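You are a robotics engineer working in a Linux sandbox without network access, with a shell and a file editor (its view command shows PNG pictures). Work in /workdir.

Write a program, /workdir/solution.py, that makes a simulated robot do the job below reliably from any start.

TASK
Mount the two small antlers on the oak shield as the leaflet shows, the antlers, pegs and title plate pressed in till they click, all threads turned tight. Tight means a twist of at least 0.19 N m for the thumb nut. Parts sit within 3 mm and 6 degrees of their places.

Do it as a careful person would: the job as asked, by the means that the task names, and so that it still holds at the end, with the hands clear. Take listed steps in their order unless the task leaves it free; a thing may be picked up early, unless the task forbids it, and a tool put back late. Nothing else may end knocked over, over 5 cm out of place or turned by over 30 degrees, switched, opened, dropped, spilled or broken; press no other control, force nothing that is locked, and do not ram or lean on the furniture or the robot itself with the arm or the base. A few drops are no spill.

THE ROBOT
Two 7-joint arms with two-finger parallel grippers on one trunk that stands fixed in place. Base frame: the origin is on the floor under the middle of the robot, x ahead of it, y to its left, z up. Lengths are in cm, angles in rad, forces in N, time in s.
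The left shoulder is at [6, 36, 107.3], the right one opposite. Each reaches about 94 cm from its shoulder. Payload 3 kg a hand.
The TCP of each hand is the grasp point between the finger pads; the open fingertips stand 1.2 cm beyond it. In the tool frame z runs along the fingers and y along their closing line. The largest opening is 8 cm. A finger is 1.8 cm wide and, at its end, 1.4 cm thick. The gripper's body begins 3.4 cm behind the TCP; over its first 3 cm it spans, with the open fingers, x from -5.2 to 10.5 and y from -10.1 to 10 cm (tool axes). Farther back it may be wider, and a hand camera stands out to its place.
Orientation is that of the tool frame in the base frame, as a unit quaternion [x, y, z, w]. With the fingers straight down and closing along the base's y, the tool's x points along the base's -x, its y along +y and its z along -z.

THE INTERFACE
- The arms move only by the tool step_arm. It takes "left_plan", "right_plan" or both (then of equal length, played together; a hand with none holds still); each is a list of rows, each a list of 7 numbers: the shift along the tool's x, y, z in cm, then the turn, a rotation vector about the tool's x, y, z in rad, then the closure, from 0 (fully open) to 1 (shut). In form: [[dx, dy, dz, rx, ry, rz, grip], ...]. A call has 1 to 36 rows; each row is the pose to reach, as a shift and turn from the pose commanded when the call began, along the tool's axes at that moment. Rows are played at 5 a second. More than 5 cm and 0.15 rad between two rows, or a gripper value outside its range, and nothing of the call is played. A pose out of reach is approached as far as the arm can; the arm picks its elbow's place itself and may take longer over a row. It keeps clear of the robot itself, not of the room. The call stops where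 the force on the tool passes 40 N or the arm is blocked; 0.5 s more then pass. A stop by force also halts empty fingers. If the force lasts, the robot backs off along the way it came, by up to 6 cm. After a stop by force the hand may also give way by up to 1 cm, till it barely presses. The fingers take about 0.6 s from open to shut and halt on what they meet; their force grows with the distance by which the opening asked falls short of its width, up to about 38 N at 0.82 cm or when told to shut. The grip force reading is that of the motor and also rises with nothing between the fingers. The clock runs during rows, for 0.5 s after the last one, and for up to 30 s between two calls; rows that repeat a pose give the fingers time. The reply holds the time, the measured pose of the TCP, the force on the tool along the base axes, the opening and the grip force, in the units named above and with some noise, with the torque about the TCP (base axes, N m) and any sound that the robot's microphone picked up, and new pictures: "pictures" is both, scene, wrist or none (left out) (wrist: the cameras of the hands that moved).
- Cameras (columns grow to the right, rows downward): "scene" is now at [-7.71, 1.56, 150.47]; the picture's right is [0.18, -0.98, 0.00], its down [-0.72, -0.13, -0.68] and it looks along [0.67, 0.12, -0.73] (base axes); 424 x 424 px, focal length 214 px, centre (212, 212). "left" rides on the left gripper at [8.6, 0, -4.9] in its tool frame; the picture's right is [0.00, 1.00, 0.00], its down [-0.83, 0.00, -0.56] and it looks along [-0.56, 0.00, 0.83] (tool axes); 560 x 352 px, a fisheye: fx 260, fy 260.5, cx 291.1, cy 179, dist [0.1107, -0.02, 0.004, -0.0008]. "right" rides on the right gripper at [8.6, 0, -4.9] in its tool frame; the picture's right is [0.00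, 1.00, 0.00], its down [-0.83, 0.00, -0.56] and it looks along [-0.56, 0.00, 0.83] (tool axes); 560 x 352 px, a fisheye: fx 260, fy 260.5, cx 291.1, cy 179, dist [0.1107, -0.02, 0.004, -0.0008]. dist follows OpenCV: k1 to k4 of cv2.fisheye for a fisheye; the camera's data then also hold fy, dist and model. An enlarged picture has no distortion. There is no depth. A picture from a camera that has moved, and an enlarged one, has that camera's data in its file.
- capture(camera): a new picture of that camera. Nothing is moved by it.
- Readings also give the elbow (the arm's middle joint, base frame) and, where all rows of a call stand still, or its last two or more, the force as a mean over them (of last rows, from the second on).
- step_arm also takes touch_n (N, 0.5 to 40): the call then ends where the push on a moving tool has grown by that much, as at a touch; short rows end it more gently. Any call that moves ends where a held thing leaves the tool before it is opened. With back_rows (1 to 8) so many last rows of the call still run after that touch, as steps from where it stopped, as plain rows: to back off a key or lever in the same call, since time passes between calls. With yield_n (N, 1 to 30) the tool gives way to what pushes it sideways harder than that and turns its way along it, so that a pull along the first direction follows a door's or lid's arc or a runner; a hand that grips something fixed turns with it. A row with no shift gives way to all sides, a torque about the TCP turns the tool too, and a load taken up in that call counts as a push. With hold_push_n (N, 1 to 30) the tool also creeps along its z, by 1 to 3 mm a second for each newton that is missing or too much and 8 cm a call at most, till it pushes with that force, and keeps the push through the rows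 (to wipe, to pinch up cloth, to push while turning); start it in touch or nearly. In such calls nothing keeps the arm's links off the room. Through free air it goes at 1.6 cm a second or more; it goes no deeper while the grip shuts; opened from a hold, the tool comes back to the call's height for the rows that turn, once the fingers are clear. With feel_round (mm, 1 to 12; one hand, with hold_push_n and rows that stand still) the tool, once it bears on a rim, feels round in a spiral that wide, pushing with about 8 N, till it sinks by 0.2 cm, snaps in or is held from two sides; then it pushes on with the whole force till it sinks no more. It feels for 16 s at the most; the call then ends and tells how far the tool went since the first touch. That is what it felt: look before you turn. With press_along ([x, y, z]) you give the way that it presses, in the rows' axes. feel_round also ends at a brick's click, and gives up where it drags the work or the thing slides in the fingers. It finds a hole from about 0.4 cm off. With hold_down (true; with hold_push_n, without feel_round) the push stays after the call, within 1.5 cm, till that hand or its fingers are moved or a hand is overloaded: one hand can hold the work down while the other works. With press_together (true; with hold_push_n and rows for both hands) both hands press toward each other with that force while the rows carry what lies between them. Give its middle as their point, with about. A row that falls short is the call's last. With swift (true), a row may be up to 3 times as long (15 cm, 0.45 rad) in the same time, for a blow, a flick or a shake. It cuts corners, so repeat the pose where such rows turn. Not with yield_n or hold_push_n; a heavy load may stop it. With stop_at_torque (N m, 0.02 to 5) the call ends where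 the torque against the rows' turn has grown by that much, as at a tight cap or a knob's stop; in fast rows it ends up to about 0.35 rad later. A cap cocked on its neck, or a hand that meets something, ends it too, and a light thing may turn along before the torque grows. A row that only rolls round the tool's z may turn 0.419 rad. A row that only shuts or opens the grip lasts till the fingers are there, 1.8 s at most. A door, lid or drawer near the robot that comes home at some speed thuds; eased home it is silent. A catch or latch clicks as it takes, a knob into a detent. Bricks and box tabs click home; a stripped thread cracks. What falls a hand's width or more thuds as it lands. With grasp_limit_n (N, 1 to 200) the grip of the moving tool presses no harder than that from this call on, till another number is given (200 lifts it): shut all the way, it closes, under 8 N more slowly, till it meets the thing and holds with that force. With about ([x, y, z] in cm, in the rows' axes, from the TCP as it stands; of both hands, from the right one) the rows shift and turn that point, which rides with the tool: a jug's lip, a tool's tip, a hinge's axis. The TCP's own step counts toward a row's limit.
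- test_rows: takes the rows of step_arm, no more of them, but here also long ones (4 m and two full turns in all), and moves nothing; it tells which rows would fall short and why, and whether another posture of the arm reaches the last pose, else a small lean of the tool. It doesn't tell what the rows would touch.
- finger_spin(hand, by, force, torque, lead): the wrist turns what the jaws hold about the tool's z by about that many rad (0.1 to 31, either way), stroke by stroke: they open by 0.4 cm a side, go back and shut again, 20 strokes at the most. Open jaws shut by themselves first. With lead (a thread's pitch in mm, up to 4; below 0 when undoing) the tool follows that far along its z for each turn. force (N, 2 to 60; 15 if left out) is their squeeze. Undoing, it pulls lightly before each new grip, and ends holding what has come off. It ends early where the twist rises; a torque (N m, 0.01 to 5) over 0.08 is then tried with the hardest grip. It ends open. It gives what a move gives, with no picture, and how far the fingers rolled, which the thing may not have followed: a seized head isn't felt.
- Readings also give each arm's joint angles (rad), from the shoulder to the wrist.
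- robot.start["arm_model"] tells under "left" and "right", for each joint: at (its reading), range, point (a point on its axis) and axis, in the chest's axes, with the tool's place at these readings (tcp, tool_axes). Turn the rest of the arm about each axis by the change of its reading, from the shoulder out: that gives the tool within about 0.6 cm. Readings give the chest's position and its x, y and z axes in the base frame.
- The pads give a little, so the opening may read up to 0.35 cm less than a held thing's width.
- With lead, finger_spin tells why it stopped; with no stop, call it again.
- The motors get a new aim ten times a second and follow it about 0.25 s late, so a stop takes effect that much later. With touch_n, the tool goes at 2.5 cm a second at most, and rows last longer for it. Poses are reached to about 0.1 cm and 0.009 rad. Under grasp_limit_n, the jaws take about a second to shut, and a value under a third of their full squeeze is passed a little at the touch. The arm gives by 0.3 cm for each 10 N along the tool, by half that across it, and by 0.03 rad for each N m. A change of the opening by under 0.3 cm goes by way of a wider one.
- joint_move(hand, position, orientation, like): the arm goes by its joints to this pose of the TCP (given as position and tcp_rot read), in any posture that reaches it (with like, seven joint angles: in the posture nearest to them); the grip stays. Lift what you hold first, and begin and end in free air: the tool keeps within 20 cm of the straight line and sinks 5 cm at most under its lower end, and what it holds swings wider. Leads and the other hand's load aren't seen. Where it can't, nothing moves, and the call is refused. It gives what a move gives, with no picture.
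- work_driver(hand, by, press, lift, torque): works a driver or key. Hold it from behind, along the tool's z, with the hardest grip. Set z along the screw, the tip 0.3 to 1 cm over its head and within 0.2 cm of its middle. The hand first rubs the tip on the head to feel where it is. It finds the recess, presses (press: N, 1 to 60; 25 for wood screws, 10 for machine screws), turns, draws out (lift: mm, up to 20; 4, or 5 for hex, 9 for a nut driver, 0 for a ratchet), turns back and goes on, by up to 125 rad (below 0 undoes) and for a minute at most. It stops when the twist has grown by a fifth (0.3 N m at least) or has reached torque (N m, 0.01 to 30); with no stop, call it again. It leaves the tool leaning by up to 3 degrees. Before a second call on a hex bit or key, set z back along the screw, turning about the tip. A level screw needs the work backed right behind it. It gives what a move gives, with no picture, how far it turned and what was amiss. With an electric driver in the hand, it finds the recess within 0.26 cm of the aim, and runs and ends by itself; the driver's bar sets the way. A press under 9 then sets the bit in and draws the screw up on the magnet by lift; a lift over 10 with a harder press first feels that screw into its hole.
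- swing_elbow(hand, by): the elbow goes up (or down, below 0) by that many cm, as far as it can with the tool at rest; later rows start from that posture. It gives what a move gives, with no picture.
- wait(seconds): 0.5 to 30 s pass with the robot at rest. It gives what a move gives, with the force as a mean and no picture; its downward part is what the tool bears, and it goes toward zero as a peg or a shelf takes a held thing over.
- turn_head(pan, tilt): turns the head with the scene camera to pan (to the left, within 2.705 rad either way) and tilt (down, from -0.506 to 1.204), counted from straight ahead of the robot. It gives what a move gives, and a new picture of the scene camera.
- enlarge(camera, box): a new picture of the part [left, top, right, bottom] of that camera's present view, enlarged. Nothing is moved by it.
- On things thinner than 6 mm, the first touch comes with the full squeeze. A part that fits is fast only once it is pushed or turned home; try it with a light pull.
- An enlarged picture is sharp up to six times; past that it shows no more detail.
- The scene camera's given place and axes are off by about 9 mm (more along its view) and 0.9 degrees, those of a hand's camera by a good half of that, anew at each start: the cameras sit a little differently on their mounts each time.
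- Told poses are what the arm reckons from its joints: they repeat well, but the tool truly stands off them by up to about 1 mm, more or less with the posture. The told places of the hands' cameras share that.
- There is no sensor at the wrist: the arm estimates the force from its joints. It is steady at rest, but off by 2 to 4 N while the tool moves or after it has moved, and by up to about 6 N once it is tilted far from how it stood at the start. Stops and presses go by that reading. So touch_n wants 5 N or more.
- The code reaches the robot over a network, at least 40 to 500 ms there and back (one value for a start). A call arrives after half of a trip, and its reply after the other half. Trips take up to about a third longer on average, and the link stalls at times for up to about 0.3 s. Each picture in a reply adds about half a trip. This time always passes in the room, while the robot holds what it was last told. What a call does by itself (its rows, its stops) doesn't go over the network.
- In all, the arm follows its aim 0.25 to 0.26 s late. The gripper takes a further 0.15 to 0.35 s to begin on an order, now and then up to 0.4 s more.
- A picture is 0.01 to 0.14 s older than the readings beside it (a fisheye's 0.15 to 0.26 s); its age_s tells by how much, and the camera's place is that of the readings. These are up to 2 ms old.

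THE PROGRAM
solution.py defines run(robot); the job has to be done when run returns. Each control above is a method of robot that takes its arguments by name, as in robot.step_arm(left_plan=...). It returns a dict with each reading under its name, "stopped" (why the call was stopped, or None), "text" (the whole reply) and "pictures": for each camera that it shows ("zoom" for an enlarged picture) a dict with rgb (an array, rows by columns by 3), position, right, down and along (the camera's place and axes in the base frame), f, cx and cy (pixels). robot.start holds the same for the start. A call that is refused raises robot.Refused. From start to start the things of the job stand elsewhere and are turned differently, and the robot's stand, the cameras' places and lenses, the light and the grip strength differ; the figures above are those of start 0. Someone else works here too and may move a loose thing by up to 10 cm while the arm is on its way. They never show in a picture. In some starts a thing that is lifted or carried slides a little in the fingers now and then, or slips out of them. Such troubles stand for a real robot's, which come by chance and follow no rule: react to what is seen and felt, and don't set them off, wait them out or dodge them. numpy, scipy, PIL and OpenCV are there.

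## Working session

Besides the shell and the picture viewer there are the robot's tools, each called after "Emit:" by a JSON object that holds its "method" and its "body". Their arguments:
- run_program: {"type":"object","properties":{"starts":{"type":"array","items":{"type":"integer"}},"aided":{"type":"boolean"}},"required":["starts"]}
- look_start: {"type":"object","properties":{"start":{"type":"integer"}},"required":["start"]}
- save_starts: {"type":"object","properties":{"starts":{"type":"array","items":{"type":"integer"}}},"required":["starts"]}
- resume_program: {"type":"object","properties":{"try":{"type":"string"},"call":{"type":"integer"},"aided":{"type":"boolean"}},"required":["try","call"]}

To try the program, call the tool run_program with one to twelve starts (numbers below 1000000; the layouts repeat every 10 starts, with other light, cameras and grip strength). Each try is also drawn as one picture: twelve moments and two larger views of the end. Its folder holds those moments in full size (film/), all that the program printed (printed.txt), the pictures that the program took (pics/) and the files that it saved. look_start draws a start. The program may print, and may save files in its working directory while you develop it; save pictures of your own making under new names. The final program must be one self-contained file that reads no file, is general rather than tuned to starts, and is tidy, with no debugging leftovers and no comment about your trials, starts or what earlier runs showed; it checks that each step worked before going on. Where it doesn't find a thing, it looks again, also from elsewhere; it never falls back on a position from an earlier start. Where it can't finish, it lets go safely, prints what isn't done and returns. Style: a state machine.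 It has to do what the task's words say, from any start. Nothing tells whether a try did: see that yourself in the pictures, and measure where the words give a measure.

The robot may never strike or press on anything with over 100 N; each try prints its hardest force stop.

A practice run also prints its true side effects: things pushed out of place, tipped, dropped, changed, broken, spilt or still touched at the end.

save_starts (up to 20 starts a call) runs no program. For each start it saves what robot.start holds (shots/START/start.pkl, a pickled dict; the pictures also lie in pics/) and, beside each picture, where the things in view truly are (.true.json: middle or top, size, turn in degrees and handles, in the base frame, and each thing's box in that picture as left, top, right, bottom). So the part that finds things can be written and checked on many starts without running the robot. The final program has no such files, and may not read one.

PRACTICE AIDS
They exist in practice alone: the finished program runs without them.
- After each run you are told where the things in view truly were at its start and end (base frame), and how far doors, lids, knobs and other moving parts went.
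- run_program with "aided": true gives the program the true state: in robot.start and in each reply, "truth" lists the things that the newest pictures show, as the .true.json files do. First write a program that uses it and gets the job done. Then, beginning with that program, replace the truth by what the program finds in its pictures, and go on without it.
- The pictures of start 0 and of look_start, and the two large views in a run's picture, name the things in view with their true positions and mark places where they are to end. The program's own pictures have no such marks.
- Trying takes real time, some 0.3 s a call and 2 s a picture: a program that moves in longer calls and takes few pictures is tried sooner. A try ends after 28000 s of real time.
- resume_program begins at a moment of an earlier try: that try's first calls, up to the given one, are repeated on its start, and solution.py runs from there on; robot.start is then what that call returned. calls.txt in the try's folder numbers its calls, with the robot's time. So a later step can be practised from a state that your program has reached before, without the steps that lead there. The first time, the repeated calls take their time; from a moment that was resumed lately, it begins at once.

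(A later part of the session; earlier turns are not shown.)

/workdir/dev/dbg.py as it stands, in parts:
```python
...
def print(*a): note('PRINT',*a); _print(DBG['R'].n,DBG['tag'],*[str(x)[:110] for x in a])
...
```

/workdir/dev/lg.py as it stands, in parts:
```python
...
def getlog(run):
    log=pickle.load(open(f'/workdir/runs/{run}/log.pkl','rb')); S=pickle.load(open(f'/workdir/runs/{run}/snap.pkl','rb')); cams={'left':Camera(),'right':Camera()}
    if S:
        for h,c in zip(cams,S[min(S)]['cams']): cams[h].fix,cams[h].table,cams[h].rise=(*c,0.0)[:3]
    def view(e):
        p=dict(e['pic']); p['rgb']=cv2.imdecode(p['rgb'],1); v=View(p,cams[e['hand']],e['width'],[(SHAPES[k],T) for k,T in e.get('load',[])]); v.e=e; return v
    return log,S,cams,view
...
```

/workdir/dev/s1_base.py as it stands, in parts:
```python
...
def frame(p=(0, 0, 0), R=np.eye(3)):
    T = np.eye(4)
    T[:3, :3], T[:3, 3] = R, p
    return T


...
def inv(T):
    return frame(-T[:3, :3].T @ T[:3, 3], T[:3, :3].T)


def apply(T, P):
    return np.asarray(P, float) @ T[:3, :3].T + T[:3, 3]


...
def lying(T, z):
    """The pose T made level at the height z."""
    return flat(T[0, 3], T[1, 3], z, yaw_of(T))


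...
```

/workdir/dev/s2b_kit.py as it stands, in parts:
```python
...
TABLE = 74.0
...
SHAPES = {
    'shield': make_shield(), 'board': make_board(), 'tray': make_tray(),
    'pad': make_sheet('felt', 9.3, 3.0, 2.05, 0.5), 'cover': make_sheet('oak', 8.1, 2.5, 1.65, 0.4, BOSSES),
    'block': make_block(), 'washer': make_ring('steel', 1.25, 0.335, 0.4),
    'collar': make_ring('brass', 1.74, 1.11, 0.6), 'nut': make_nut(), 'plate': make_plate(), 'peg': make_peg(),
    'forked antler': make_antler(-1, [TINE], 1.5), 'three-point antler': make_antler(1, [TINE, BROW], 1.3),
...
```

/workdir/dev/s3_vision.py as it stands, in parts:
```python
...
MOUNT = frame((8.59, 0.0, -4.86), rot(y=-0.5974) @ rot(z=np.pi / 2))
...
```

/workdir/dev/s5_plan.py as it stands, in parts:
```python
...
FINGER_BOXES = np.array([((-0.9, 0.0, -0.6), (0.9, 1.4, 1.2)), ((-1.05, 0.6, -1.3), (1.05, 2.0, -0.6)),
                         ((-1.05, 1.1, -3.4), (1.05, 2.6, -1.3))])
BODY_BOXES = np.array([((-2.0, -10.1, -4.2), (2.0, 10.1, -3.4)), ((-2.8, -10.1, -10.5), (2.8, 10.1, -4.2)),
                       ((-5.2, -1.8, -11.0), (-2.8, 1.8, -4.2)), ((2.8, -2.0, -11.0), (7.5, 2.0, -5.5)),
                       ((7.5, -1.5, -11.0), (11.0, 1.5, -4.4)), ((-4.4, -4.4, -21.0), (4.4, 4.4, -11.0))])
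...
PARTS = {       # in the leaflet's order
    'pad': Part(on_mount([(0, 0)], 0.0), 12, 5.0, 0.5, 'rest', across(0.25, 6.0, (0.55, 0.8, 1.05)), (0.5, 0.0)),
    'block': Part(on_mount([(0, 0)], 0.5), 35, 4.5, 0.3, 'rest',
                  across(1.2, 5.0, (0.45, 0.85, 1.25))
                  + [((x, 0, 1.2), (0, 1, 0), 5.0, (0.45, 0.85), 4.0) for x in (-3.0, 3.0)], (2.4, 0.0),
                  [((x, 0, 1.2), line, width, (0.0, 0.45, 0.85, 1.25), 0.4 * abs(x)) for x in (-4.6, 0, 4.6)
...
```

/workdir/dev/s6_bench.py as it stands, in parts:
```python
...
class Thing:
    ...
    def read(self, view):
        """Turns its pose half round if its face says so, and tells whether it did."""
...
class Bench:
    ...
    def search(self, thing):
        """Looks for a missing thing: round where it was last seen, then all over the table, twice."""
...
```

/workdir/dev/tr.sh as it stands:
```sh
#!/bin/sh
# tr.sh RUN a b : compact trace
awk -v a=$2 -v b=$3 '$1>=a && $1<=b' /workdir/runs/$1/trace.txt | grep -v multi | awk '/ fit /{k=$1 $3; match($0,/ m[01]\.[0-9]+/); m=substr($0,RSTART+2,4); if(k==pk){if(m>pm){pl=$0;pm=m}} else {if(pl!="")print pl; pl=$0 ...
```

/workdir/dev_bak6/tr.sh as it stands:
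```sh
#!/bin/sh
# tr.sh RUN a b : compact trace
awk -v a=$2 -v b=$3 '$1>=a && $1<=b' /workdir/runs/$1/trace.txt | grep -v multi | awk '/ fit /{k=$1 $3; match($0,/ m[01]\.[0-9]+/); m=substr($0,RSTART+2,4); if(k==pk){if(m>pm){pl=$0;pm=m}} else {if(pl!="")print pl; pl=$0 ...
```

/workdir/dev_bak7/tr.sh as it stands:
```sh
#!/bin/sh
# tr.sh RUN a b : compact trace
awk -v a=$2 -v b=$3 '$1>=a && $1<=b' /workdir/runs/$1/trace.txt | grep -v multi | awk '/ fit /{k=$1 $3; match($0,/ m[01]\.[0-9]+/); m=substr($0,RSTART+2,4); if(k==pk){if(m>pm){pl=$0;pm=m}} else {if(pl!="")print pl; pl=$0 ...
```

```bash
cd /workdir; dev/tr.sh 048_start78 462 520 190
```

```text
 462 fit 3pt m0.95 s0.81 d [0.01 0.06 0. ] [-0.4 -0.7 0.6] 
 463 l {'grasp_limit_n': 200} [61.3 6.72 77.23] w 2.12 F [0.1 1.1 1. ] 
 463 == three-.insert 1 t 1223.0
 465 fit 3pt m0.88 s0.72 d [ 0.24 0.29 -0.51] [-0.7 7. 4.1] 
 465 fit shield m0.74 s0.87 d [-0.04 -0.11 -0.01] [-0.1 0.2 -0.4] err [-0.1 -0.1 -0.01] tilt 0.2/0
 468 l {'touch_n': 6} [81.85 13.48 85.57] w 2.11 F [ 1.3 -3.8 2.5] r5 TOUCH
 470 l {'touch_n': 5} [81.28 14.29 85.85] w 2.11 F [-1. -3.6 0.3] r7 TOUCH
 471 l {'hold_push_n': 5.0} [81.85 13.49 85.4 ] w 2.11 F [ 0.5 -2.7 4.5] 
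 472 l {'touch_n': 6} [81.86 13.45 84.69] w 2.11 F [ 1.2 -4. -1.3] r6 TOUCH
 473 fit 3pt m0.89 s0.21 d [-0.49 -0.49 0.38] [ 1.4 -6.5 -7.9] 
 473 fit shield m0.73 s0.85 d [0.01 0.03 0.02] [-0.1 0. 0.1] err [-0.09 -0.07 0.02] tilt 0.1/0
 473 == three-.push_home 1
 474 l {'hold_push_n': 10} [81.88 13.43 84.39] w 2.11 F [-0.6 -4.2 7.1] 
 475 l {'hold_push_n': 16} [81.87 13.4 83.7 ] w 2.11 F [-2.7 -3.4 10.9] 
 476 l {'hold_push_n': 16} [81.84 13.36 83.59] w 2.11 F [-8.9 -1.5 15.4] heard: snap
 476 == three-.release 1 t 1256.1
 477 l {'grasp_limit_n': 200.0} [81.86 13.48 83.75] w 2.53 F [-0.3 0. 3.4] 
 478 l {'grasp_limit_n': 200.0} [81.86 13.52 83.8 ] w 2.82 F [0.8 1.5 4.5] 
 479 l {} [77.87 7.73 88.37] w 2.94 F [ 1.1 -2.1 2.1] heard: pop
 479 == three-.check 1 t 1262.7
 480 fit shield m0.65 s0.86 d [-0.78 -1.15 -0. ] [-0.2 0.1 -6.2] err [-0.17 -0.13 -0. ] tilt 0.2/0
 480 fit 3pt m0.71 s0.37 d [ 0.01 0.02 -0.1 ] [-0.6 0.2 -0.1] 
 481 fit shield m0.68 s0.86 d [0.01 0. 0.02] [-0.2 0.1 0. ] err [-0.17 -0.13 0.02] tilt 0.2/0
 481 fit 3pt m0.68 s0.37 d [ 0.01 0.04 -0.08] [-0.9 0.2 -0.1] 
 482 fit shield m0.69 s0.86 d [0.01 0.01 0.01] [-0.2 0.1 0. ] err [-0.16 -0.13 0.01] tilt 0.2/0
 482 fit 3pt m0.69 s0.37 d [ 0. 0.03 -0.08] [-0.7 0.1 -0.1] 
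 482 PRINT check: the 3pt does not sit right
 482 == three-.recover 2
 483 l {'grasp_limit_n': 200.0} [77.87 7.74 88.35] w 3.44 F [ 1.3 -2.4 2.3] 
 484 l {'grasp_limit_n': 200.0} [77.87 7.73 88.35] w 4.35 F [ 1.3 -2.3 2.2] 
 485 == three-.choose 2 t 1271.1
 499 plan left 0.6 w 2.12 at [80.14 13.46 80.27] G [0.67 0.73 3.26] [-0.09 0.17 -0.98] spot None 64.5 s
 499 == three-.pick 2
 502 fit 3pt m0.92 s0.70 d [ 0.02 -0.04 -0. ] [-0.1 0.1 0.4] 
 503 l {'touch_n': 8} [80.16 12.17 86.94] w 3.19 F [-1.3 0. 1. ] 
 504 fit 3pt m0.93 s0.35 d [ 0.05 -0.03 -0. ] [-0.3 -0.4 0.1] 
 505 l {'touch_n': 8} [80.85 12.4 83.36] w 3.19 F [-1.8 -0.5 1. ] 
 506 fit 3pt m0.93 s0.18 d [ 0.09 -0.08 -0. ] [-0.2 -0.3 -0.4] 
 507 l {'grasp_limit_n': 200} [80.8 12.31 83.4 ] w 2.18 F [-2.9 -1.8 1.1] 
 509 fit 3pt m0.90 s0.50 d [ 0.11 0.08 -0.43] [3.5 2.5 1. ] 
 509 == three-.insert 2
 511 fit 3pt m0.80 s0.50 d [ 0.14 0.09 -0.58] [4.5 3.5 1.2] 
 511 fit shield m0.75 s0.92 d [0.11 0.16 0.02] [0.1 0. 0. ] err [-0.06 0.02 0.02] tilt 0.1/0
 514 l {'touch_n': 6} [80.59 12.56 83.51] w 2.17 F [-0.1 -2.8 0.5] r11 TOUCH
 515 fit 3pt m0.94 s0.10 d [0.06 0.07 0.01] [ 0.7 -0.4 0.2] 
 515 fit shield m0.72 s0.88 d [0.04 0. 0.03] [ 0. -0.1 -0. ] err [-0.02 0.02 0.03] tilt 0.1/0
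 515 == three-.push_home 2
 516 l {'hold_push_n': 10} [80.65 12.47 83.2 ] w 2.17 F [-4.4 -2.6 9.8] heard: snap
 516 == three-.release 2 t 1371.1
 517 l {'grasp_limit_n': 200.0} [80.65 12.46 83.2 ] w 2.67 F [-1.4 -2. 1. ] 
 518 l {'grasp_limit_n': 200.0} [80.65 12.47 83.2 ] w 3.58 F [-1.4 -2. 0.9] 
 519 == three-.check 2 t 1377.5
 520 fit shield m0.83 s1.00 d [-0.08 0.04 -0. ] [ 0. 0.1 -0.3] err [-0.09 0.06 -0. ] tilt 0.1/0
 520 fit 3pt m0.89 s0.68 d [-0.02 -0.09 -0.08] [ 1. 0.1 -0.3] 
 520 == three-.done 2
 520 == end.choose 0
 520 == end.finish 0
 520 PRINT all parts are mounted
```

```bash
cd /workdir; dev/tr.sh 048_start79 436 516 190
```

```text
 436 l {'touch_n': 8} [60.14 26.99 77.11] w 3.15 F [1.4 2.5 2.4] 
 437 fit 3pt m0.91 s0.81 d [0.03 0.01 0. ] [-0. -0.6 0.1] 
 438 l {'grasp_limit_n': 200} [60.13 26.98 77.12] w 2.05 F [1.2 2. 2.6] 
 438 == three-.set_down 2 t 1238.6
 440 fit 3pt m0.95 s0.78 d [ 0.07 -0.14 0.18] [ 0.7 -2.6 -2. ] 
 443 l {'touch_n': 5} [60.55 27. 77.35] w 2.05 F [0.4 1.1 2.7] r12 TOUCH
 444 l {'touch_n': 5} [60.55 27. 77.35] w 2.05 F [0.7 1.9 2. ] r4 TOUCH
 445 l {'touch_n': 5} [60.55 27.01 77.35] w 2.05 F [0.7 1.8 1.9] r4 TOUCH
 446 l {'grasp_limit_n': 200.0} [60.55 27.01 77.35] w 2.55 F [1. 1.8 1.4] 
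 447 l {'grasp_limit_n': 200.0} [60.55 27.01 77.35] w 3.45 F [1. 1.7 1.4] 
 449 fit 3pt m0.82 s0.99 d [ 0.2 -0.07 0. ] [-0.6 -0.6 -3.1] 
 449 == three-.choose 3
 449 plan left 6.0 w 2.12 at [60.33 22.64 75.44] G [0.93 0.61 3.41] [-0.52 0.3 -0.8 ] spot None 2.7 s
 449 == three-.pick 3
 451 fit 3pt m0.80 s0.91 d [ 0.15 -0. 0.01] [-0.7 -1. -1.8] 
 452 l {'touch_n': 8} [59.22 27.54 80.08] w 3.25 F [2. 2. 1.1] 
 453 fit 3pt m0.83 s0.79 d [-0.02 -0.05 0.01] [-1.4 -0.4 -0.7] 
 454 l {'touch_n': 8} [59.72 26.01 77.1 ] w 3.25 F [1.6 4.8 1.5] 
 455 fit 3pt m0.82 s0.74 d [0.01 0.01 0. ] [ 0.3 -1.1 0.4] 
 456 l {'touch_n': 8} [59.62 25.96 77. ] w 3.25 F [1.4 3.2 0.8] 
 457 l {'touch_n': 8} [59.76 25.9 77. ] w 3.25 F [2.2 3.3 0.9] 
 458 l {'grasp_limit_n': 200} [59.76 25.89 77.05] w 2.25 F [2.4 2.4 2.3] 
 458 == three-.insert 3 t 1272.4
 461 fit 3pt m0.89 s0.65 d [ 0.01 0.01 -0.61] [-1.3 -5.3 -0.2] 
 461 fit shield m0.81 s0.89 d [0.07 0.07 0.04] [-0. -0. -0.1] err [0.07 0.07 0.04] tilt 0.0/0
 461 PRINT insert: as it is held, the 3pt does not go to its place
 461 == three-.recover 4
 461 == three-.go_on 4
 462 fit 3pt m0.90 s0.66 d [-0.03 -0.05 -0.58] [-1. -5.3 0.3] 
 462 plan left 9.3 w 2.12 at [74.24 23.5 82.92] G [1.04 0.68 3.39] [-0.53 0.28 -0.8 ] spot [60.5 25. 75.4] 6.9 s
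 462 == three-.set_down 4
 465 fit 3pt m0.89 s0.65 d [ 0.01 -0.02 0.13] [ 1.1 -1.1 -0.6] 
 468 l {'touch_n': 5} [60.67 28.22 77.22] w 2.25 F [0. 2.8 3. ] r11 TOUCH
 469 l {'touch_n': 5} [60.57 28.21 77.2 ] w 2.25 F [0.9 3.6 2.5] r4 TOUCH
 470 l {'touch_n': 5} [60.64 28.16 77.21] w 2.25 F [0.3 2.8 1. ] r4 TOUCH
 471 l {'grasp_limit_n': 200.0} [60.64 28.18 77.2 ] w 2.75 F [0.9 1.8 0.2] 
 472 l {'grasp_limit_n': 200.0} [60.64 28.17 77.21] w 3.65 F [0.9 1.9 0.4] 
 474 fit 3pt m0.85 s0.94 d [-0.01 0.15 0.01] [-1.5 -0.9 0.9] 
 474 == three-.choose 5
 474 plan left 8.1 w 2.12 at [60.58 25.08 75.48] G [0.75 0.64 3.21] [-0.37 0.45 -0.81] spot None 3.5 s
 474 == three-.pick 5
 476 fit 3pt m0.77 s0.97 d [-0.05 -0.04 0.01] [ 0. -0.7 0. ] 
 477 l {'touch_n': 8} [59.42 29.7 79.87] w 3.25 F [2.3 3.7 2.1] 
 478 fit 3pt m0.82 s0.83 d [-0.14 0.05 0.01] [0.3 0.3 1.1] 
 479 l {'touch_n': 8} [60.4 27.98 76.77] w 3.25 F [1.4 2.9 1.3] 
 480 l {'touch_n': 8} [60.38 28. 76.92] w 3.25 F [2. 2.9 0.2] 
 481 fit 3pt m0.87 s0.72 d [-0.07 0.03 0. ] [-0. -0.6 0.7] 
 482 l {'touch_n': 8} [60.38 28. 76.79] w 3.25 F [2.6 2.4 0.7] 
 483 l {'grasp_limit_n': 200} [60.43 27.98 76.94] w 2.3 F [1.7 0.8 4.9] 
 483 == three-.insert 5 t 1332.4
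 483 PRINT insert: as it is held, the 3pt does not go to its place
 483 == three-.recover 6 t 1332.4
 483 == three-.go_on 6 t 1332.4
 484 fit 3pt m0.88 s0.63 d [ 0.15 -0.34 0.01] [ 2.6 0.5 -4.2] 
 484 plan left 10.7 w 2.12 at [60.32 24.92 75.26] G [0.86 0.63 3.34] [-0.32 0.46 -0.83] spot [58. 22.5 75.74] 1.5 s
 484 == three-.set_down 6
 486 fit 3pt m0.91 s0.64 d [ 0.03 -0.22 -0.14] [ 0.2 1.1 -3.2] 
 489 l {'touch_n': 5} [58.72 25.13 77.72] w 2.3 F [0.8 1.3 1.6] r12 TOUCH
 490 l {'grasp_limit_n': 200.0} [58.72 25.13 77.72] w 2.8 F [0.3 1.5 1.9] 
 491 l {'grasp_limit_n': 200.0} [58.72 25.13 77.72] w 3.7 F [0. 1.3 1.9] 
 493 fit 3pt m0.91 s0.97 d [ 0.23 -0.21 -0. ] [-1.6 -1.9 -1.9] 
 493 == three-.choose 7
 493 plan left 3.8 w 2.15 at [58.01 22.46 75.76] G [0.51 0.44 3.12] [-0.14 0.22 -0.97] spot None 1.1 s
 493 == three-.pick 7
 495 fit 3pt m0.81 s0.98 d [-0. 0.07 -0. ] [-0.6 -0.9 -0.4] 
 496 l {'touch_n': 8} [57.95 27.09 80.57] w 3.3 F [1.3 2.3 0.8] 
 497 fit 3pt m0.97 s0.72 d [ 0.02 -0.04 0. ] [-0.3 -0.7 0. ] 
 498 l {'touch_n': 8} [58.18 25.07 77.58] w 3.3 F [1.6 3.2 1.1] 
 499 fit 3pt m0.89 s0.60 d [-0.03 0.05 -0. ] [ 0.7 -0.2 0.7] 
 500 l {'grasp_limit_n': 200} [58.21 25.06 77.64] w 2.2 F [1.5 1.9 3.2] 
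 500 == three-.insert 7 t 1360.9
 503 fit 3pt m0.80 s0.54 d [ 0.02 0.01 -0.04] [-0.6 -0.1 -0.5] 
 503 fit shield m0.74 s0.90 d [-0.03 -0.12 0.06] [-0. 0.1 -0.1] err [ 0.05 -0.04 0.06] tilt 0.1/0
 506 l {'touch_n': 6} [74.04 24.36 85.06] w 2.2 F [0.1 1.8 1.5] r5 TOUCH
 508 l {'touch_n': 5} [74.58 23.68 85.12] w 2.2 F [-0.7 2.2 2.1] r7 TOUCH
 509 l {'hold_push_n': 5.0} [74.07 24.33 84.59] w 2.2 F [ 1.1 -1.9 0.9] 
 510 l {'touch_n': 6} [74.03 24.34 83.26] w 2.2 F [-1.3 1.2 4.1] 
 511 fit 3pt m0.84 s0.08 d [ 0.06 -0.08 0.34] [ 1. 2.8 -0. ] 
 511 fit shield m0.75 s0.86 d [0.01 0.03 0.07] [-0. 0.1 -0.1] err [ 0.05 -0.02 0.07] tilt 0.1/0
 511 == three-.push_home 7
 512 l {'hold_push_n': 10} [73.94 24.34 83.11] w 2.2 F [-7.3 2.1 11. ] heard: snap
 512 == three-.release 7 t 1394.2
 513 l {'grasp_limit_n': 200.0} [73.93 24.35 83.09] w 2.7 F [0.5 0.8 1.6] 
 514 l {'grasp_limit_n': 200.0} [73.93 24.32 83.13] w 2.98 F [0.5 0.3 2.2] 
 515 == three-.check 7 t 1400.4
 516 fit shield m0.74 s1.00 d [ 0. -0.02 0.02] [-0. 0.2 0.1] err [ 0.05 -0.04 0.02] tilt 0.2/0
 516 fit 3pt m0.89 s0.68 d [-0.03 -0. -0.93] [-0.5 -0.3 0.3] 
 516 == three-.done 7
 516 == end.choose 0
 516 == end.finish 0
 516 PRINT all parts are mounted
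```

```bash
cd /workdir; cat dev/dbg.py | head -120; cat dev/lg.py; cat dev/t40.py
```

```text
# ---- debugging
import pickle, time, traceback
np.set_printoptions(precision=2,suppress=True,linewidth=200)
LOG=[]; OUT=[]; JL=[]; DBG={'tag':'','job':None}
KIND={'oak shield':'shield','backing pad':'pad','walnut block':'block','leather cover':'cover','thick washer':'washer','brass collar':'collar','thumb nut':'nut','title plate':'plate','hanging peg':'peg','forked antler':'forked antler','three-point antler':'three-point antler'}
_print=print
def note(*a): OUT.append(f"{DBG['R'].n:4d} "+' '.join(str(x) for x in a))
def print(*a): note('PRINT',*a); _print(DBG['R'].n,DBG['tag'],*[str(x)[:110] for x in a])
class Spy:
    def __init__(s,r): s.r=r; s.start=r.start; s.Refused=r.Refused; s.n=0; s.truth=r.start.get('truth'); s.last=r.start
    def __getattr__(s,name):
        f=getattr(s.r,name)
        def g(**k):
            j=DBG['job']
            r=f(**k); s.n+=1; s.last=r
            if r.get('truth'): s.truth=r['truth']
            for c,p in (r.get('pictures') or {}).items():
                h=k.get('camera',c); arm=[a for a in j.bench.arms if a.side==h][0]
                q=dict(p); q['rgb']=cv2.imencode('.png',p['rgb'])[1]
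                LOG.append(dict(n=s.n,cam=c,hand=h,pic=q,truth=r.get('truth'),tag=DBG['tag'],width=arm.width,fits=[],load=[(arm.load.kind,inv(arm.grasp))] if arm.load else []))
            if name in('step_arm','finger_spin','joint_move','swing_elbow'):
                hh=k.get('hand') or ('left' if 'left_plan' in k else 'right'); JL.append(f"{s.n} {DBG['tag']} {name} {hh[0]} {np.array(r[hh+'_joint angles'])} {np.array(r[hh+'_position'])}")
                h=k.get('hand') or ('left' if 'left_plan' in k else 'right'); o={a:b for a,b in k.items() if not a.endswith('_plan') and a not in('hand','press_along')}
                extra=[l for l in r['text'].split('\n') if not l.startswith(('left_','right_','chest','head','time','left joints','right joints','taken'))]
                if o or extra: note('   ',h[0],o,np.array(r[h+'_position']),'w',r[h+'_width'],'F',np.array(r[h+'_contact_force']),'Tz',r[h+'_ft_torque'][2],' | '.join(extra).replace('the commanded pose','cp').replace('the force on the tool changed by as much as was asked; cp now lies on the row\'s line, as far along as the tool got','TOUCH')[:230])
            return r
        return g
def snapshot(j):
    b=j.bench
    return dict(things=[(t.kind,t.pose,t.known,t.seat,t.legible) for t in b.things],table=b.table,cams=[(a.camera.fix,a.camera.table,a.camera.rise) for a in b.arms],steps=len(j.steps))
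SNAP={}
def _wrap_state(name):
    f=getattr(Job,name)
    def g(self,*a,**k):
        DBG['tag']=(self.steps[0][0][:6] if self.steps else 'end')+'.'+name; t=time.time()
        if name=='choose': SNAP[DBG['R'].n]=snapshot(self)
        note('==',DBG['tag'],'tries',self.tries,'t',DBG['R'].last.get('time'))
        r=f(self,*a,**k)
        if name=='survey': note('   cams',[(x.camera.fix[:3,3],np.degrees(rotvec(x.camera.fix[:3,:3])),round(x.camera.rise,2)) for x in self.bench.arms],'unknown',[t.kind for t in self.bench.things if not t.known])
        if name=='choose' and r==self.pick or name=='go_on':
            p=self.plan; note('   plan',p.arm.side,round(p.cost,1),'w',round(p.width,2),'at',self.thing.pose[:3,3],'G',p.grasp[:3,3],p.grasp[:3,2],'HAND' if p.then else '','spot',None if p.spot is None else p.spot[:3,3],round(time.time()-t,1),'s')
        return r
    g.__name__=name; setattr(Job,name,g)
for _n in 'survey choose draw drag pick hand_over go_on set_down insert push_home release check screw done recover finish'.split(): _wrap_state(_n)
_fit=fit
def fit(shape,T,views,span,sigma,*a,**k):
    f=_fit(shape,T,views,span,sigma,*a,**k); kind=[n for n,s in SHAPES.items() if s is shape][0]
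    if len(views)==1 and LOG and not DBG['tag'].endswith('survey'):
        LOG[-1]['fits'].append((kind,T,f.pose,f.match,f.seen)); LOG[-1]['fix']=views[0].camera.fix
        c=apply(f.pose,shape.middle if kind!='shield' else [0,.77,3.5]); tr=[t for t in (LOG[-1]['truth'] or []) if KIND.get(t['name'])==kind]; e=''
        if tr and 'antler' not in kind:
            t=min(tr,key=lambda t:norm(np.array(t['centre'])-c)); e=f"err {c-t['centre']} tilt {np.degrees(tilt_of(f.pose)):.1f}/{t['tilt']}"
        note('      fit',kind,f'm{f.match:.2f} s{f.seen:.2f} d',apply(f.pose,shape.middle)-apply(T,shape.middle),np.degrees(rotvec(f.pose[:3,:3]@T[:3,:3].T)).round(1),e)
    elif len(views)>1: note('      multi',kind,f'm{f.match:.2f} s{f.seen:.2f}',f.pose[:3,3],f.pose[2,:3],round(np.degrees(yaw_of(f.pose))))
    return f
def run(robot):
    R=DBG['R']=Spy(robot); j=DBG['job']=Job(R); t=time.time()
    try:
        if RESUME:
            s=pickle.loads(RESUME); b=j.bench; b.table=s['table']; j.steps=[t for t in j.steps if not ONLY or t[0][:3] in ONLY]; j.steps=j.steps[len(j.steps)-s['steps']:]; j.surveyed=True
            for th,(k,p,kn,se,le) in zip(b.things,s['things']): th.pose,th.known,th.seat,th.legible=p,kn,se,le
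            for a,(fx,tb,ri) in zip(b.arms,s['cams']): a.camera.fix,a.camera.table,a.camera.rise=fx,tb,ri; a.aim_jaws(a.width)
            R.n=s['n']; j.survey=j.choose
        if ONLY: j.steps=[s for s in j.steps if s[0][:3] in ONLY]
        if STOP_AT:
            ch=j.choose
            def choose(): return None if j.steps and j.steps[0][0]==STOP_AT else ch()
            j.choose=choose
        j.run()
    except Exception: note(traceback.format_exc()); _print(traceback.format_exc()[-900:])
    finally:
        open('joints.txt','w').write('\n'.join(JL)+'\n'); open('trace.txt','w').write('\n'.join(OUT)+'\n'); pickle.dump(LOG,open('log.pkl','wb')); pickle.dump(SNAP,open('snap.pkl','wb')); _print('real',round(time.time()-t),'pics',len(LOG))
"""load a debug log"""
from off import *
def getlog(run):
    log=pickle.load(open(f'/workdir/runs/{run}/log.pkl','rb')); S=pickle.load(open(f'/workdir/runs/{run}/snap.pkl','rb')); cams={'left':Camera(),'right':Camera()}
    if S:
        for h,c in zip(cams,S[min(S)]['cams']): cams[h].fix,cams[h].table,cams[h].rise=(*c,0.0)[:3]
    def view(e):
        p=dict(e['pic']); p['rgb']=cv2.imdecode(p['rgb'],1); v=View(p,cams[e['hand']],e['width'],[(SHAPES[k],T) for k,T in e.get('load',[])]); v.e=e; return v
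    return log,S,cams,view
if __name__=='__main__':
    log,S,cams,view=getlog(sys.argv[1]); rs=[(int(x),int(y)) for x,y in zip(sys.argv[2].split(','),sys.argv[3].split(','))]; cols=int(sys.argv[4]) if len(sys.argv)>4 else 3; z=float(sys.argv[5]) if len(sys.argv)>5 else 1
    ims=[]
    for e in log:
        if any(a<=e['n']<=b for a,b in rs):
            v=view(e); v.load=(); last={}
            for f in e['fits']:
                if f[0] not in last or f[3]>last[f[0]][3] : last[f[0]]=f
            im=draw(v,[(SHAPES[k],f[2]) for k,f in last.items()],zoom=z)
            cv2.putText(im,f"{e['n']} {e['tag']}",(4,16),0,.55,(255,255,0),1); ims.append(im)
    while len(ims)%cols: ims.append(0*ims[0])
    cv2.imwrite('/workdir/pics/a.png',np.vstack([np.hstack(ims[i:i+cols]) for i in range(0,len(ims),cols)])[...,::-1])
from off import *
import time
class R:
    def __init__(s): s.start=pickle.load(open('/workdir/shots/0/start.pkl','rb'))
seen=set()
for d in sorted(glob.glob('/workdir/runs/0[234]*/snap.pkl'))[::-1]:
    lay=int(d.split('start')[1].split('/')[0])%10
    S=pickle.load(open(d,'rb'))
    for left,kind in ((2,'forked antler'),(1,'three-point antler')):
        ns=[n for n in S if S[n]['steps']==left]
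        if not ns or (lay,kind) in seen: continue
        s=S[min(ns)]
        if sum(t[3] is not None for t in s['things'])<13: continue
        seen.add((lay,kind)); b=Bench(R()); b.table=s['table']
        for th,(k,p,kn,se,le) in zip(b.things,s['things']): th.pose,th.known,th.seat,th.legible=p,kn,se,le
        th=[t for t in b.things if t.kind==kind][0]; T=th.pose
        seat=b.shield.pose@PARTS[kind].seats[0]; out=[]; held=None; t=time.time()
        for step in range(6):
            p=plan_part(b.arms,b.room(th),b.table,kind,T,seat,held); held=None
            if not p: out.append('NONE <<<<'); break
            out.append(f"{p.arm.side[0]}{'H' if p.then else 'S' if p.spot is None else 'R'}{p.cost:.1f}"+('' if p.spot is None or p.then else str(p.spot[2,:3].round(1))))
            if p.spot is None: out.append(f'{p.grasp[:3,2].round(1)} tip{apply(inv(p.grasp),[0,0,-2]).round(1)}'); break
            T=p.spot
            if p.then:
                _,_,sec=next(pairings(th.shape,Grasps([p.grasp],[p.width],[0]),p.then[1])); held=(p.then[0],Grasps([sec[0]],[sec[1]],[0]))
        print(lay,d[14:25],kind[:4],th.pose[:3,3].round(0),'%.0fs'%(time.time()-t),*out,flush=True)
```

```bash
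cd /workdir; sed -n 110,223p dev/s2_shapes.py; sed -n 108,156p dev/s2b_kit.py; grep -n "pop" runs/04[3-8]*/trace.txt | cut -c1-200
```

```text
               if cv2.pointPolygonTest(outline.astype(np.float32), tuple(map(float, p)), False) > 0]
        levels = np.linspace(low, high, 2 + int((high - low) / step))
        self.pieces.append(np.vstack([level(wall, z) for z in levels] + [level(cap, high)]))

    def lathe(self, profile, x=0.0, y=0.0, weight=1.0, step=0.15):
        """The side of an upright turned shape with a profile of (height, radius)."""
        for (z0, r0), (z1, r1) in zip(profile[:-1], profile[1:]):
            n = int(round((z1 - z0) / step))
            for t in (np.arange(n) + 0.5) / max(n, 1):
                row = [x, y, z0 + t * (z1 - z0), 0, 0, 1, r0 + t * (r1 - r0), (r1 - r0) / (z1 - z0), weight]
                self.rings = np.vstack([self.rings, row])

    def tube(self, knots, weight=1.0, each=6):
        """A smooth tapering tube through knots of (x, y, z, radius)."""
        spline = CubicSpline(np.arange(len(knots)), np.asarray(knots, float))
        s = np.linspace(0, len(knots) - 1, each * (len(knots) - 1) + 1)
        p, d = spline(s), spline(s, 1)
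        speed = norm(d[:, :3], axis=1)
        self.rings = np.vstack([self.rings, np.c_[p[:, :3], unit(d[:, :3]), p[:, 3], d[:, 3] / speed,
                                                  np.full(len(s), weight)]])
        self.balls = np.vstack([self.balls, p])
        for k in range(0, len(s) - 1, each):
            self.pieces.append(np.vstack([q[:3] + q[3] * level(circle(1, n=8), 0) @ swing(UP, unit(t[:3])).T
                                          for q, t in zip(p[k:k + each + 1:2], d[k::2])]))

    def contour(self, eye):
        """Points and tangents of the edges seen from eye, with weights that are 0 where hidden."""
        e, r = self.edges, self.rings
        view = unit(eye - e[:, :3])
        first, second = (view * e[:, 6:9]).sum(1) > 0.06, (view * e[:, 9:12]).sum(1) > 0.06
        points, tangents, weights = [e[:, :3]], [e[:, 3:6]], [np.where(first, e[:, 12], e[:, 13] * second)]
        w = eye - r[:, :3]
        height = (w * r[:, 3:6]).sum(1)
        across = w - height[:, None] * r[:, 3:6]
        cos = (r[:, 6] + r[:, 7] * height) / np.maximum(norm(across, axis=1), 1e-6)
        seen, cos = np.abs(cos) < 0.97, np.clip(cos, -1, 1)[:, None]
        u = unit(across)
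        for side in (-1, 1):
            out = cos * u + side * np.sqrt(1 - cos ** 2) * np.cross(r[:, 3:6], u)
            p = r[:, :3] + r[:, 6:7] * out
            points.append(p)
            tangents.append(unit(np.cross(out - r[:, 7:8] * r[:, 3:6], eye - p)))
            weights.append(r[:, 8] * seen)
        points, tangents, weights = np.vstack(points), np.vstack(tangents), np.concatenate(weights)
        if self.exact:
            weights = weights * ~self.hides(np.eye(4), points, eye, -0.06)
        if len(self.balls):
            to = self.balls[:, :3] - eye
            rays = points - eye
            far = norm(rays, axis=1, keepdims=True)
            depth = (rays / far) @ to.T
            miss = (to ** 2).sum(1) - depth ** 2 + np.maximum(depth - far, 0) ** 2
            weights = weights * ~(miss < (0.9 * self.balls[:, 3]) ** 2).any(1)
        return points, tangents, weights

    def pierce(self, points, rays, margin=0.0):
        """The shares of their lengths at which rays from the points enter and leave it; 1 and 0 if they miss."""
        first, last = np.ones(len(points)), np.zeros(len(points))
        t = np.clip(((self.middle - points) * rays).sum(1) / (rays ** 2).sum(1), 0, 1)
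        near = np.flatnonzero(norm(points + t[:, None] * rays - self.middle, axis=1) < self.radius + margin)
        for _, planes in self.hulls if len(near) else ():
            rate = rays[near] @ planes[:, :3].T + 1e-9
            cut = (margin - planes[:, 3] - points[near] @ planes[:, :3].T) / rate
            enter, leave = np.where(rate < 0, cut, 0).max(1), np.where(rate > 0, cut, 1).min(1)
            hit = enter < leave
            first[near[hit]] = np.minimum(first[near[hit]], enter[hit])
            last[near[hit]] = np.maximum(last[near[hit]], leave[hit])
        return first, last

    def hides(self, T, points, eye, margin):
        """Which of the points it hides from eye when it stands at T."""
        first, last = self.pierce(apply(inv(T), points), (eye - points) @ T[:3, :3], margin)
        return first < last

    def heights(self, T, xy, margin=0.0):
        """The heights of its underside and its top over places xy; high and low where it is not."""
        low, tall = -20.0, 200.0
        first, last = self.pierce(apply(inv(T), level(xy, low)), np.tile(tall * T[2, :3], (len(xy), 1)), margin)
        return low + tall * first, low + tall * last

    def alike(self, T):
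        """The poses that look the same as T."""
        n = self.turns or 24
        return [T @ flat(0, 0, 0, 2 * np.pi * k / n) for k in range(n)]

    def apart(self, A, B, top=np.inf):
        """How far its points, up to the height top, lie apart between two poses, as far as one can tell."""
        points = spread(self.body[self.body[:, 2] < top], 12)
        return min(norm(apply(A, points) - apply(T, points), axis=1).max() for T in self.alike(B))

    def levelled(self, T):
        """The poses near T in which it could rest on something level."""
        turn = np.eye(3) if self.turns else rot(z=np.arctan2(T[2, 1], T[2, 0]))
        ups, middle = [T[:3, :3] @ turn @ unit(up) for up in self.ups], frame(apply(T, self.middle))
        return [middle @ frame(R=swing(up, UP)) @ inv(middle) @ T for up in ups if up[2] > 0.95]

    def resting(self, up):
        """Its pose on a support at height 0 when its own direction up points upward."""
        R = swing(unit(up), UP) if up[2] > -0.999 else DOWN
        return frame((0, 0, -(self.body @ R[2]).min()), R)

    def stencil(self, T):
        """Points on its top with the height of its underside there, and points just beside it."""
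        body = apply(T, self.body)
        low, high = body.min(0)[:2] - 1.3, body.max(0)[:2] + 1.3
        xy = grid(low, high, 0.15)
        under, top = (h.reshape(xy.shape[:2]) for h in self.heights(T, xy.reshape(-1, 2)))
        mask = top > under
        for x, y, radius in self.openings if T[2, 2] ** 2 > 0.9 else ():
            mask &= norm(xy - apply(T, [x, y, 0])[:2], axis=2) > radius
        away, nearest = distance_transform_edt(~mask, 0.15, return_indices=True)
        inner = np.dstack([xy, top, under])[distance_transform_edt(mask, 0.15) > 0.25]
        outer = np.dstack([xy, maximum_filter(top, 5)[tuple(nearest)]])[(away > 0.45) & (away < 0.8)]
        return spread(inner, 70), spread(outer, 50)
    s.rim(oblong(3.59, 1.19), 1.7, 1, (1.0, 0.2), 0.12)
    s.rim(oblong(3.59, 1.19), 1.2, -1, (1.5, 0.4), 0.2)
    s.prism(oblong(3.6, 1.2), 1.2, 1.7)
    for x, _ in PLATE_HOLES:
        s.lathe([(0.0, 0.22), (1.1, 0.22)], x)
        s.prism(circle(0.22, x, 0, 8), 0, 1.2)
    s.ups += [(0, 0.775, 0.632), (0, -0.775, 0.632), -UP]
    s.exact = True
    return s


def make_peg():
    s = Shape('walnut', 0)
    s.lathe(PEG_PROFILE, step=0.1)
    s.rim(circle(0.48), 0.0, -1, 0.3, 0.1)
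    s.rim(circle(0.9), 1.2, -1, 1.5, 0.1)
    s.rim(circle(1.2), 4.6, -1, 0.6, 0.2)
    s.rim(circle(1.17), 5.5, 1, 0.2, 0.2)
    s.balls = np.array([(0, 0, z, r) for z, r in ((1.7, 0.75), (2.3, 0.63), (2.9, 0.64), (3.5, 0.65), (4.1, 0.7))]
                       + [(x, y, 5.0, 0.55) for x, y in circle(0.62, n=12)]
                       + [(x, y, 1.5, 0.32) for x, y in circle(0.58, n=14)] + [(0, 0, 5.0, 0.85)])
    for r, low, high in ((0.48, 0, 1.2), (0.9, 1.2, 2.0), (0.66, 2.0, 4.4), (1.2, 4.4, 5.7)):
        s.prism(circle(r, n=12), low, high)
    s.ups += [(0.996, 0, 0.088)]
    return s


def make_antler(side, tines, burr):
    """side is 1 for the antler that spreads toward its own +x, -1 for its mirror image."""
    s = Shape('bone')
    for knots in [BEAM] + tines:
        s.tube(np.array(knots) * [side, 1, 1, 1])
    h, length = TENON
    sides = [np.array(n, float) for n in ((1, 0, 0), (0, 1, 0), (-1, 0, 0), (0, -1, 0))]
    for a, b in zip(sides, sides[1:] + sides[:1]):
        corner = h * (a + b)
        s.line(corner - length * UP, corner, a, b, 2.0, 20)
        s.line(corner - length * UP, h * (a - b) - length * UP, a, -UP, 2.0, 10)
    out = level(circle(1, n=48), 0)
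    s.edges = np.vstack([s.edges, np.c_[burr * out + 0.25 * UP, np.cross(UP, out), unit(out - 2 * UP),
                                        unit(out + 0.7 * UP), np.ones((len(out), 2))]])
    s.balls = np.vstack([s.balls, [(x, y, 0.35, 0.38) for x, y in circle(1.05, n=20)], [(0, 0, 0.6, 0.7)]])
    s.prism(oblong(h, h), -length, 0)
    s.prism(circle(1.5), 0, 0.6)
    s.ups = [(x * side, y, z) for x, y, z in ((0.305, -0.657, 0.69), (0.68, -0.6, 0.43), (0.38, 0.17, -0.91),
                                              (-0.05, 0.55, -0.83), (-0.74, 0.67, -0.03))]
    s.risks = (5.2, 0.0, 1.0, np.inf)
    return s

runs/047_start71/trace.txt:458: 341     l {'grasp_limit_n': 200.0} [74.66 19.38 77.23] w 7.6 F [-1.   0.  -0.4] Tz 0.06 heard: pop
runs/047_start72/trace.txt:828: 413     l {} [76.01 14.83 88.67] w 2.93 F [0.5 0.5 0.3] Tz 0.05 heard: pop
runs/047_start74/trace.txt:752: 424     l {} [70.83 17.35 85.02] w 2.28 F [-0.4  4.9  2.9] Tz -0.18 heard: pop
runs/048_start78/trace.txt:907: 479     l {} [77.87  7.73 88.37] w 2.94 F [ 1.1 -2.1  2.1] Tz 0.17 heard: pop
```

```bash
cd /workdir/dev; cat off.py | head -40; grep -n "MOUNT" s*.py | head; cat > t41.py <<'E'
from lg import *
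import re
def depth(points, boxes):
    d=np.maximum(boxes[:,:1]-points, points-boxes[:,1:])
    return (norm(np.maximum(d,0),axis=2)+np.minimum(d.max(2),0)).min(0)
cases=[]
for d in sorted(glob.glob('/workdir/runs/04[3-8]*/trace.txt')):
    run=d.split('/')[3]; L=open(d).read().split('\n')
    idx=[i for i,l in enumerate(L) if re.search(r'== (three-|forked)\.release',l)]
    if not idx: continue
    log,S,cams,view=getlog(run)
    for i in idx:
        n=int(L[i].split()[0]); kind='forked antler' if 'forked' in L[i] else 'three-point antler'
        es=[e for e in log if e['n']<=n and any(f[0]=='shield' for f in e['fits'])]
        if not es: continue
        e=es[-1]; p=e['pic']; C=frame(p['position'],np.c_[p['right'],p['down'],p['along']]); H=C@inv(MOUNT)
        sh=[f for f in e['fits'] if f[0]=='shield'][-1][2]; sh=lying(sh,TABLE)
        m=re.search(r'\[\s*([-\d.]+)\s+([-\d.]+)\s+([-\d.]+)\s*\] w ([\d.]+)',L[i+2])
        if not m: continue
        H[:3,3]=[float(m[k]) for k in (1,2,3)]; H[2,3]+=cams[e['hand']].rise; w=float(m[4])
        pop='pop' in L[i+3]
        A=sh@PARTS[kind].seats[0]; pts=apply(inv(H)@A,SHAPES[kind].body)
        res=[]
        for back in (0,1,2,3,4,5,6,7,9):
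            q=pts+[0,0,back]; f=np.c_[q[:,0],np.abs(q[:,1])-w/2,q[:,2]]
            res.append(min(depth(f,FINGER_BOXES).min(),depth(q,BODY_BOXES).min()))
        s=S[max(k for k in S if k<=n)]
        cases.append((run,n,kind,e['hand'],H,w,sh,pop,s))
        print(run,n,kind[:5],e['hand'][0],w,'POP' if pop else '   ',np.round(res,2),(inv(A)@H)[:3,2].round(1),(inv(A)@H)[:3,3].round(1))
pickle.dump(cases,open('/tmp/rel.pkl','wb'))
E
python3 t41.py
```

```text
"""offline helpers"""
import sys,pickle,glob,os
sys.path.insert(0,'/workdir/dev')
import numpy as np
np.set_printoptions(precision=3,suppress=True,linewidth=170)
for f in sorted(glob.glob('/workdir/dev/s[1-8]*_*.py')): exec(compile(open(f).read(),f,'exec'))
from mont import mont
def bright(im): 
    im=im.astype(np.float32); return (255*np.clip(im/np.percentile(im,99.7),0,1)**0.75).astype(np.uint8)
def draw(view,items,crop=None,zoom=1,covers=()):
    im=bright(view.rgb); im=cv2.resize(im,None,fx=zoom,fy=zoom,interpolation=cv2.INTER_CUBIC); U=[]
    for shape,T in items:
        sg=Sight(view,shape,T,covers); sg.place(T,T); uv,n=sg.uv,sg.normal; U.append(uv)
        if not len(uv): continue
        off,tr=view.find_edges(uv,n,2.5)
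        for u,o,t in zip(uv,off,tr): cv2.circle(im,tuple(int(a) for a in np.round(((u+.5)*zoom-.5)*4)),3,(0,255,255) if t>.5 and abs(o)<1.5 else (255,0,0),-1,cv2.LINE_AA,2)
    if crop and sum(map(len,U)):
        U=np.vstack(U)*zoom; c=(U.min(0)+U.max(0))/2; h=(U.max(0)-U.min(0)).max()*0.6
        im=im[max(0,int(c[1]-h)):int(c[1]+h),max(0,int(c[0]-h)):int(c[0]+h)]
    return im

KIND={'oak shield':'shield','backing pad':'pad','walnut block':'block','leather cover':'cover','thick washer':'washer','brass collar':'collar','thumb nut':'nut','title plate':'plate','hanging peg':'peg','drilled parts board':'board','forked antler':'forked antler','three-point antler':'three-point antler'}
def true_pose(t):
    k=KIND[t['name']]; y=np.radians(t['yaw']); c=t['centre']
    if k=='shield': return flat(c[0],c[1],74,y)@flat(0,-.77,0)
    if 'antler' in k:
        if t['tilt']>20:
            return flat(c[0]-(4.475 if k[0]=='f' else 4.45),c[1]+(6.35 if k[0]=='f' else -6.32),74,y)@frame((0,0,1.67),rot(y=-0.288*(-1 if k[0]=='f' else 1))@rot(x=-0.779))
        return None
    return flat(c[0],c[1],c[2]-t['size'][2]/2 if k!='board' else 74,y)
def load(run):
    log=pickle.load(open(f'/workdir/runs/{run}/log.pkl','rb')); cams={'left':Camera(),'right':Camera()}
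    V=[]; truth={}
    for e in log:
        if e['hand'] not in cams: continue
        v=View(e['pic'],cams[e['hand']],e.get('width') or 8.0); v.hand=e['hand']; v.tag=e['tag']; v.truth=e.get('truth'); V.append(v)
        for t in e.get('truth') or []:
            if t['name'] in KIND: truth[(t['name'],round(t['centre'][0]),round(t['centre'][1]))]=t
    return V,cams,list(truth.values())
def poses(tr):
s3_vision.py:4:MOUNT = frame((8.59, 0.0, -4.86), rot(y=-0.5974) @ rot(z=np.pi / 2))
s3_vision.py:79:        return shifted(self.told, self.camera.rise * UP) @ inv(MOUNT)
s3_vision.py:291:            now = view.project(SEAMS[:, :3], MOUNT @ twist(x[:6]))
s5_plan.py:76:        blinding = np.interp(norm(np.stack([x, y, z], -1) - MOUNT[:3, 3], axis=-1).min(1), [3.5, 7.5], [6.0, 0.0])
s6_bench.py:118:            T = shifted(T, point - apply(T @ MOUNT, [0, 0, distance]))
047_start70 387 forke l 3.56     [0.71 0.73 0.81 1.37 2.08 2.96 3.89 4.83 6.77] [-0.1  0.4 -0.9] [-0.7  0.8  3.1]
047_start70 510 three l 2.83     [0.35 0.36 0.36 0.75 1.14 1.92 2.74 3.64 5.42] [-0.7  0.4 -0.6] [1.1 1.3 3.5]
047_start71 440 forke l 3.56     [0.59 0.66 0.89 1.46 2.26 3.08 3.98 4.92 6.81] [-0.1  0.4 -0.9] [-0.8  0.6  3.3]
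047_start71 499 three l 3.56     [0.62 0.55 0.55 0.77 1.49 2.13 2.92 3.81 5.58] [-0.1  0.1 -1. ] [0.8 0.8 3.1]
047_start72 364 forke l 3.56     [0.7  0.73 0.92 1.45 2.22 3.13 4.07 5.04 6.97] [-0.1  0.4 -0.9] [-0.5  0.6  3.2]
047_start72 410 three l 2.87 POP [0.2  0.2  0.26 0.66 1.33 2.07 2.93 3.78 5.53] [-0.7  0.3 -0.6] [1.3 1.  3.8]
047_start72 770 three l 3.51     [0.45 0.44 0.44 0.92 1.72 2.37 3.19 4.09 5.87] [-0.1  0.1 -1. ] [1.  0.8 3.4]
047_start73 408 forke l 3.57     [0.72 0.74 0.9  1.45 2.2  3.1  4.04 5.01 6.94] [-0.1  0.5 -0.9] [-0.6  0.6  3.2]
047_start73 452 three l 2.94     [0.26 0.18 0.18 0.71 1.24 2.04 2.86 3.75 5.48] [-0.7  0.4 -0.6] [1.1 0.9 3.7]
047_start74 370 forke l 3.54     [0.63 0.7  0.87 1.44 2.15 2.98 3.89 4.83 6.77] [-0.1  0.4 -0.9] [-0.8  0.7  3.3]
047_start74 455 three l 2.75     [0.23 0.27 0.62 1.29 2.2  3.09 4.01 4.97 6.91] [-0.3  0.7 -0.6] [1.  0.9 3.5]
048_start75 412 forke l 3.55     [0.67 0.68 0.79 1.36 2.03 2.87 3.79 4.74 6.68] [-0.1  0.4 -0.9] [-0.7  0.7  3.3]
048_start75 440 three r 2.78     [0.2  0.28 0.61 1.33 2.27 3.15 4.07 5.03 6.97] [-0.3  0.7 -0.6] [0.9 0.9 3.5]
048_start76 491 forke l 3.7     [0.55 0.67 0.79 0.97 1.32 1.91 2.74 3.55 5.25] [-0.  0. -1.] [-0.6  0.6  2.5]
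048_start76 562 three l 2.98     [0.34 0.36 0.48 0.62 1.12 1.9  2.69 3.58 5.37] [-0.1  0.1 -1. ] [0.7 0.8 2.9]
048_start77 369 forke l 3.56     [0.7  0.7  0.86 1.43 2.19 3.03 3.94 4.89 6.83] [-0.1  0.4 -0.9] [-0.6  0.6  3.3]
048_start77 392 three r 2.88     [0.19 0.21 0.65 1.31 2.18 3.13 4.09 5.05 7.  ] [-0.   0.6 -0.8] [1.2 0.8 3.6]
048_start78 433 forke l 3.56     [0.69 0.69 0.84 1.4  2.16 3.04 3.95 4.9  6.84] [-0.1  0.4 -0.9] [-0.6  0.7  3.3]
048_start78 476 three l 2.82 POP [0.3  0.3  0.38 0.77 1.41 2.14 2.99 3.86 5.59] [-0.7  0.3 -0.6] [1.4 1.  3.8]
048_start78 516 three l 3.58     [0.59 0.59 0.6  0.94 1.7  2.48 3.28 4.17 6.03] [-0.   0.2 -1. ] [0.9 0.8 3.2]
048_start79 388 forke l 3.55     [0.68 0.75 0.91 1.47 2.23 3.08 3.99 4.94 6.87] [-0.1  0.4 -0.9] [-0.7  0.6  3.3]
048_start79 512 three l 2.98     [0.42 0.42 0.42 1.02 1.41 2.22 3.08 3.95 5.82] [-0.1  0.2 -1. ] [0.6 0.5 3.1]
```

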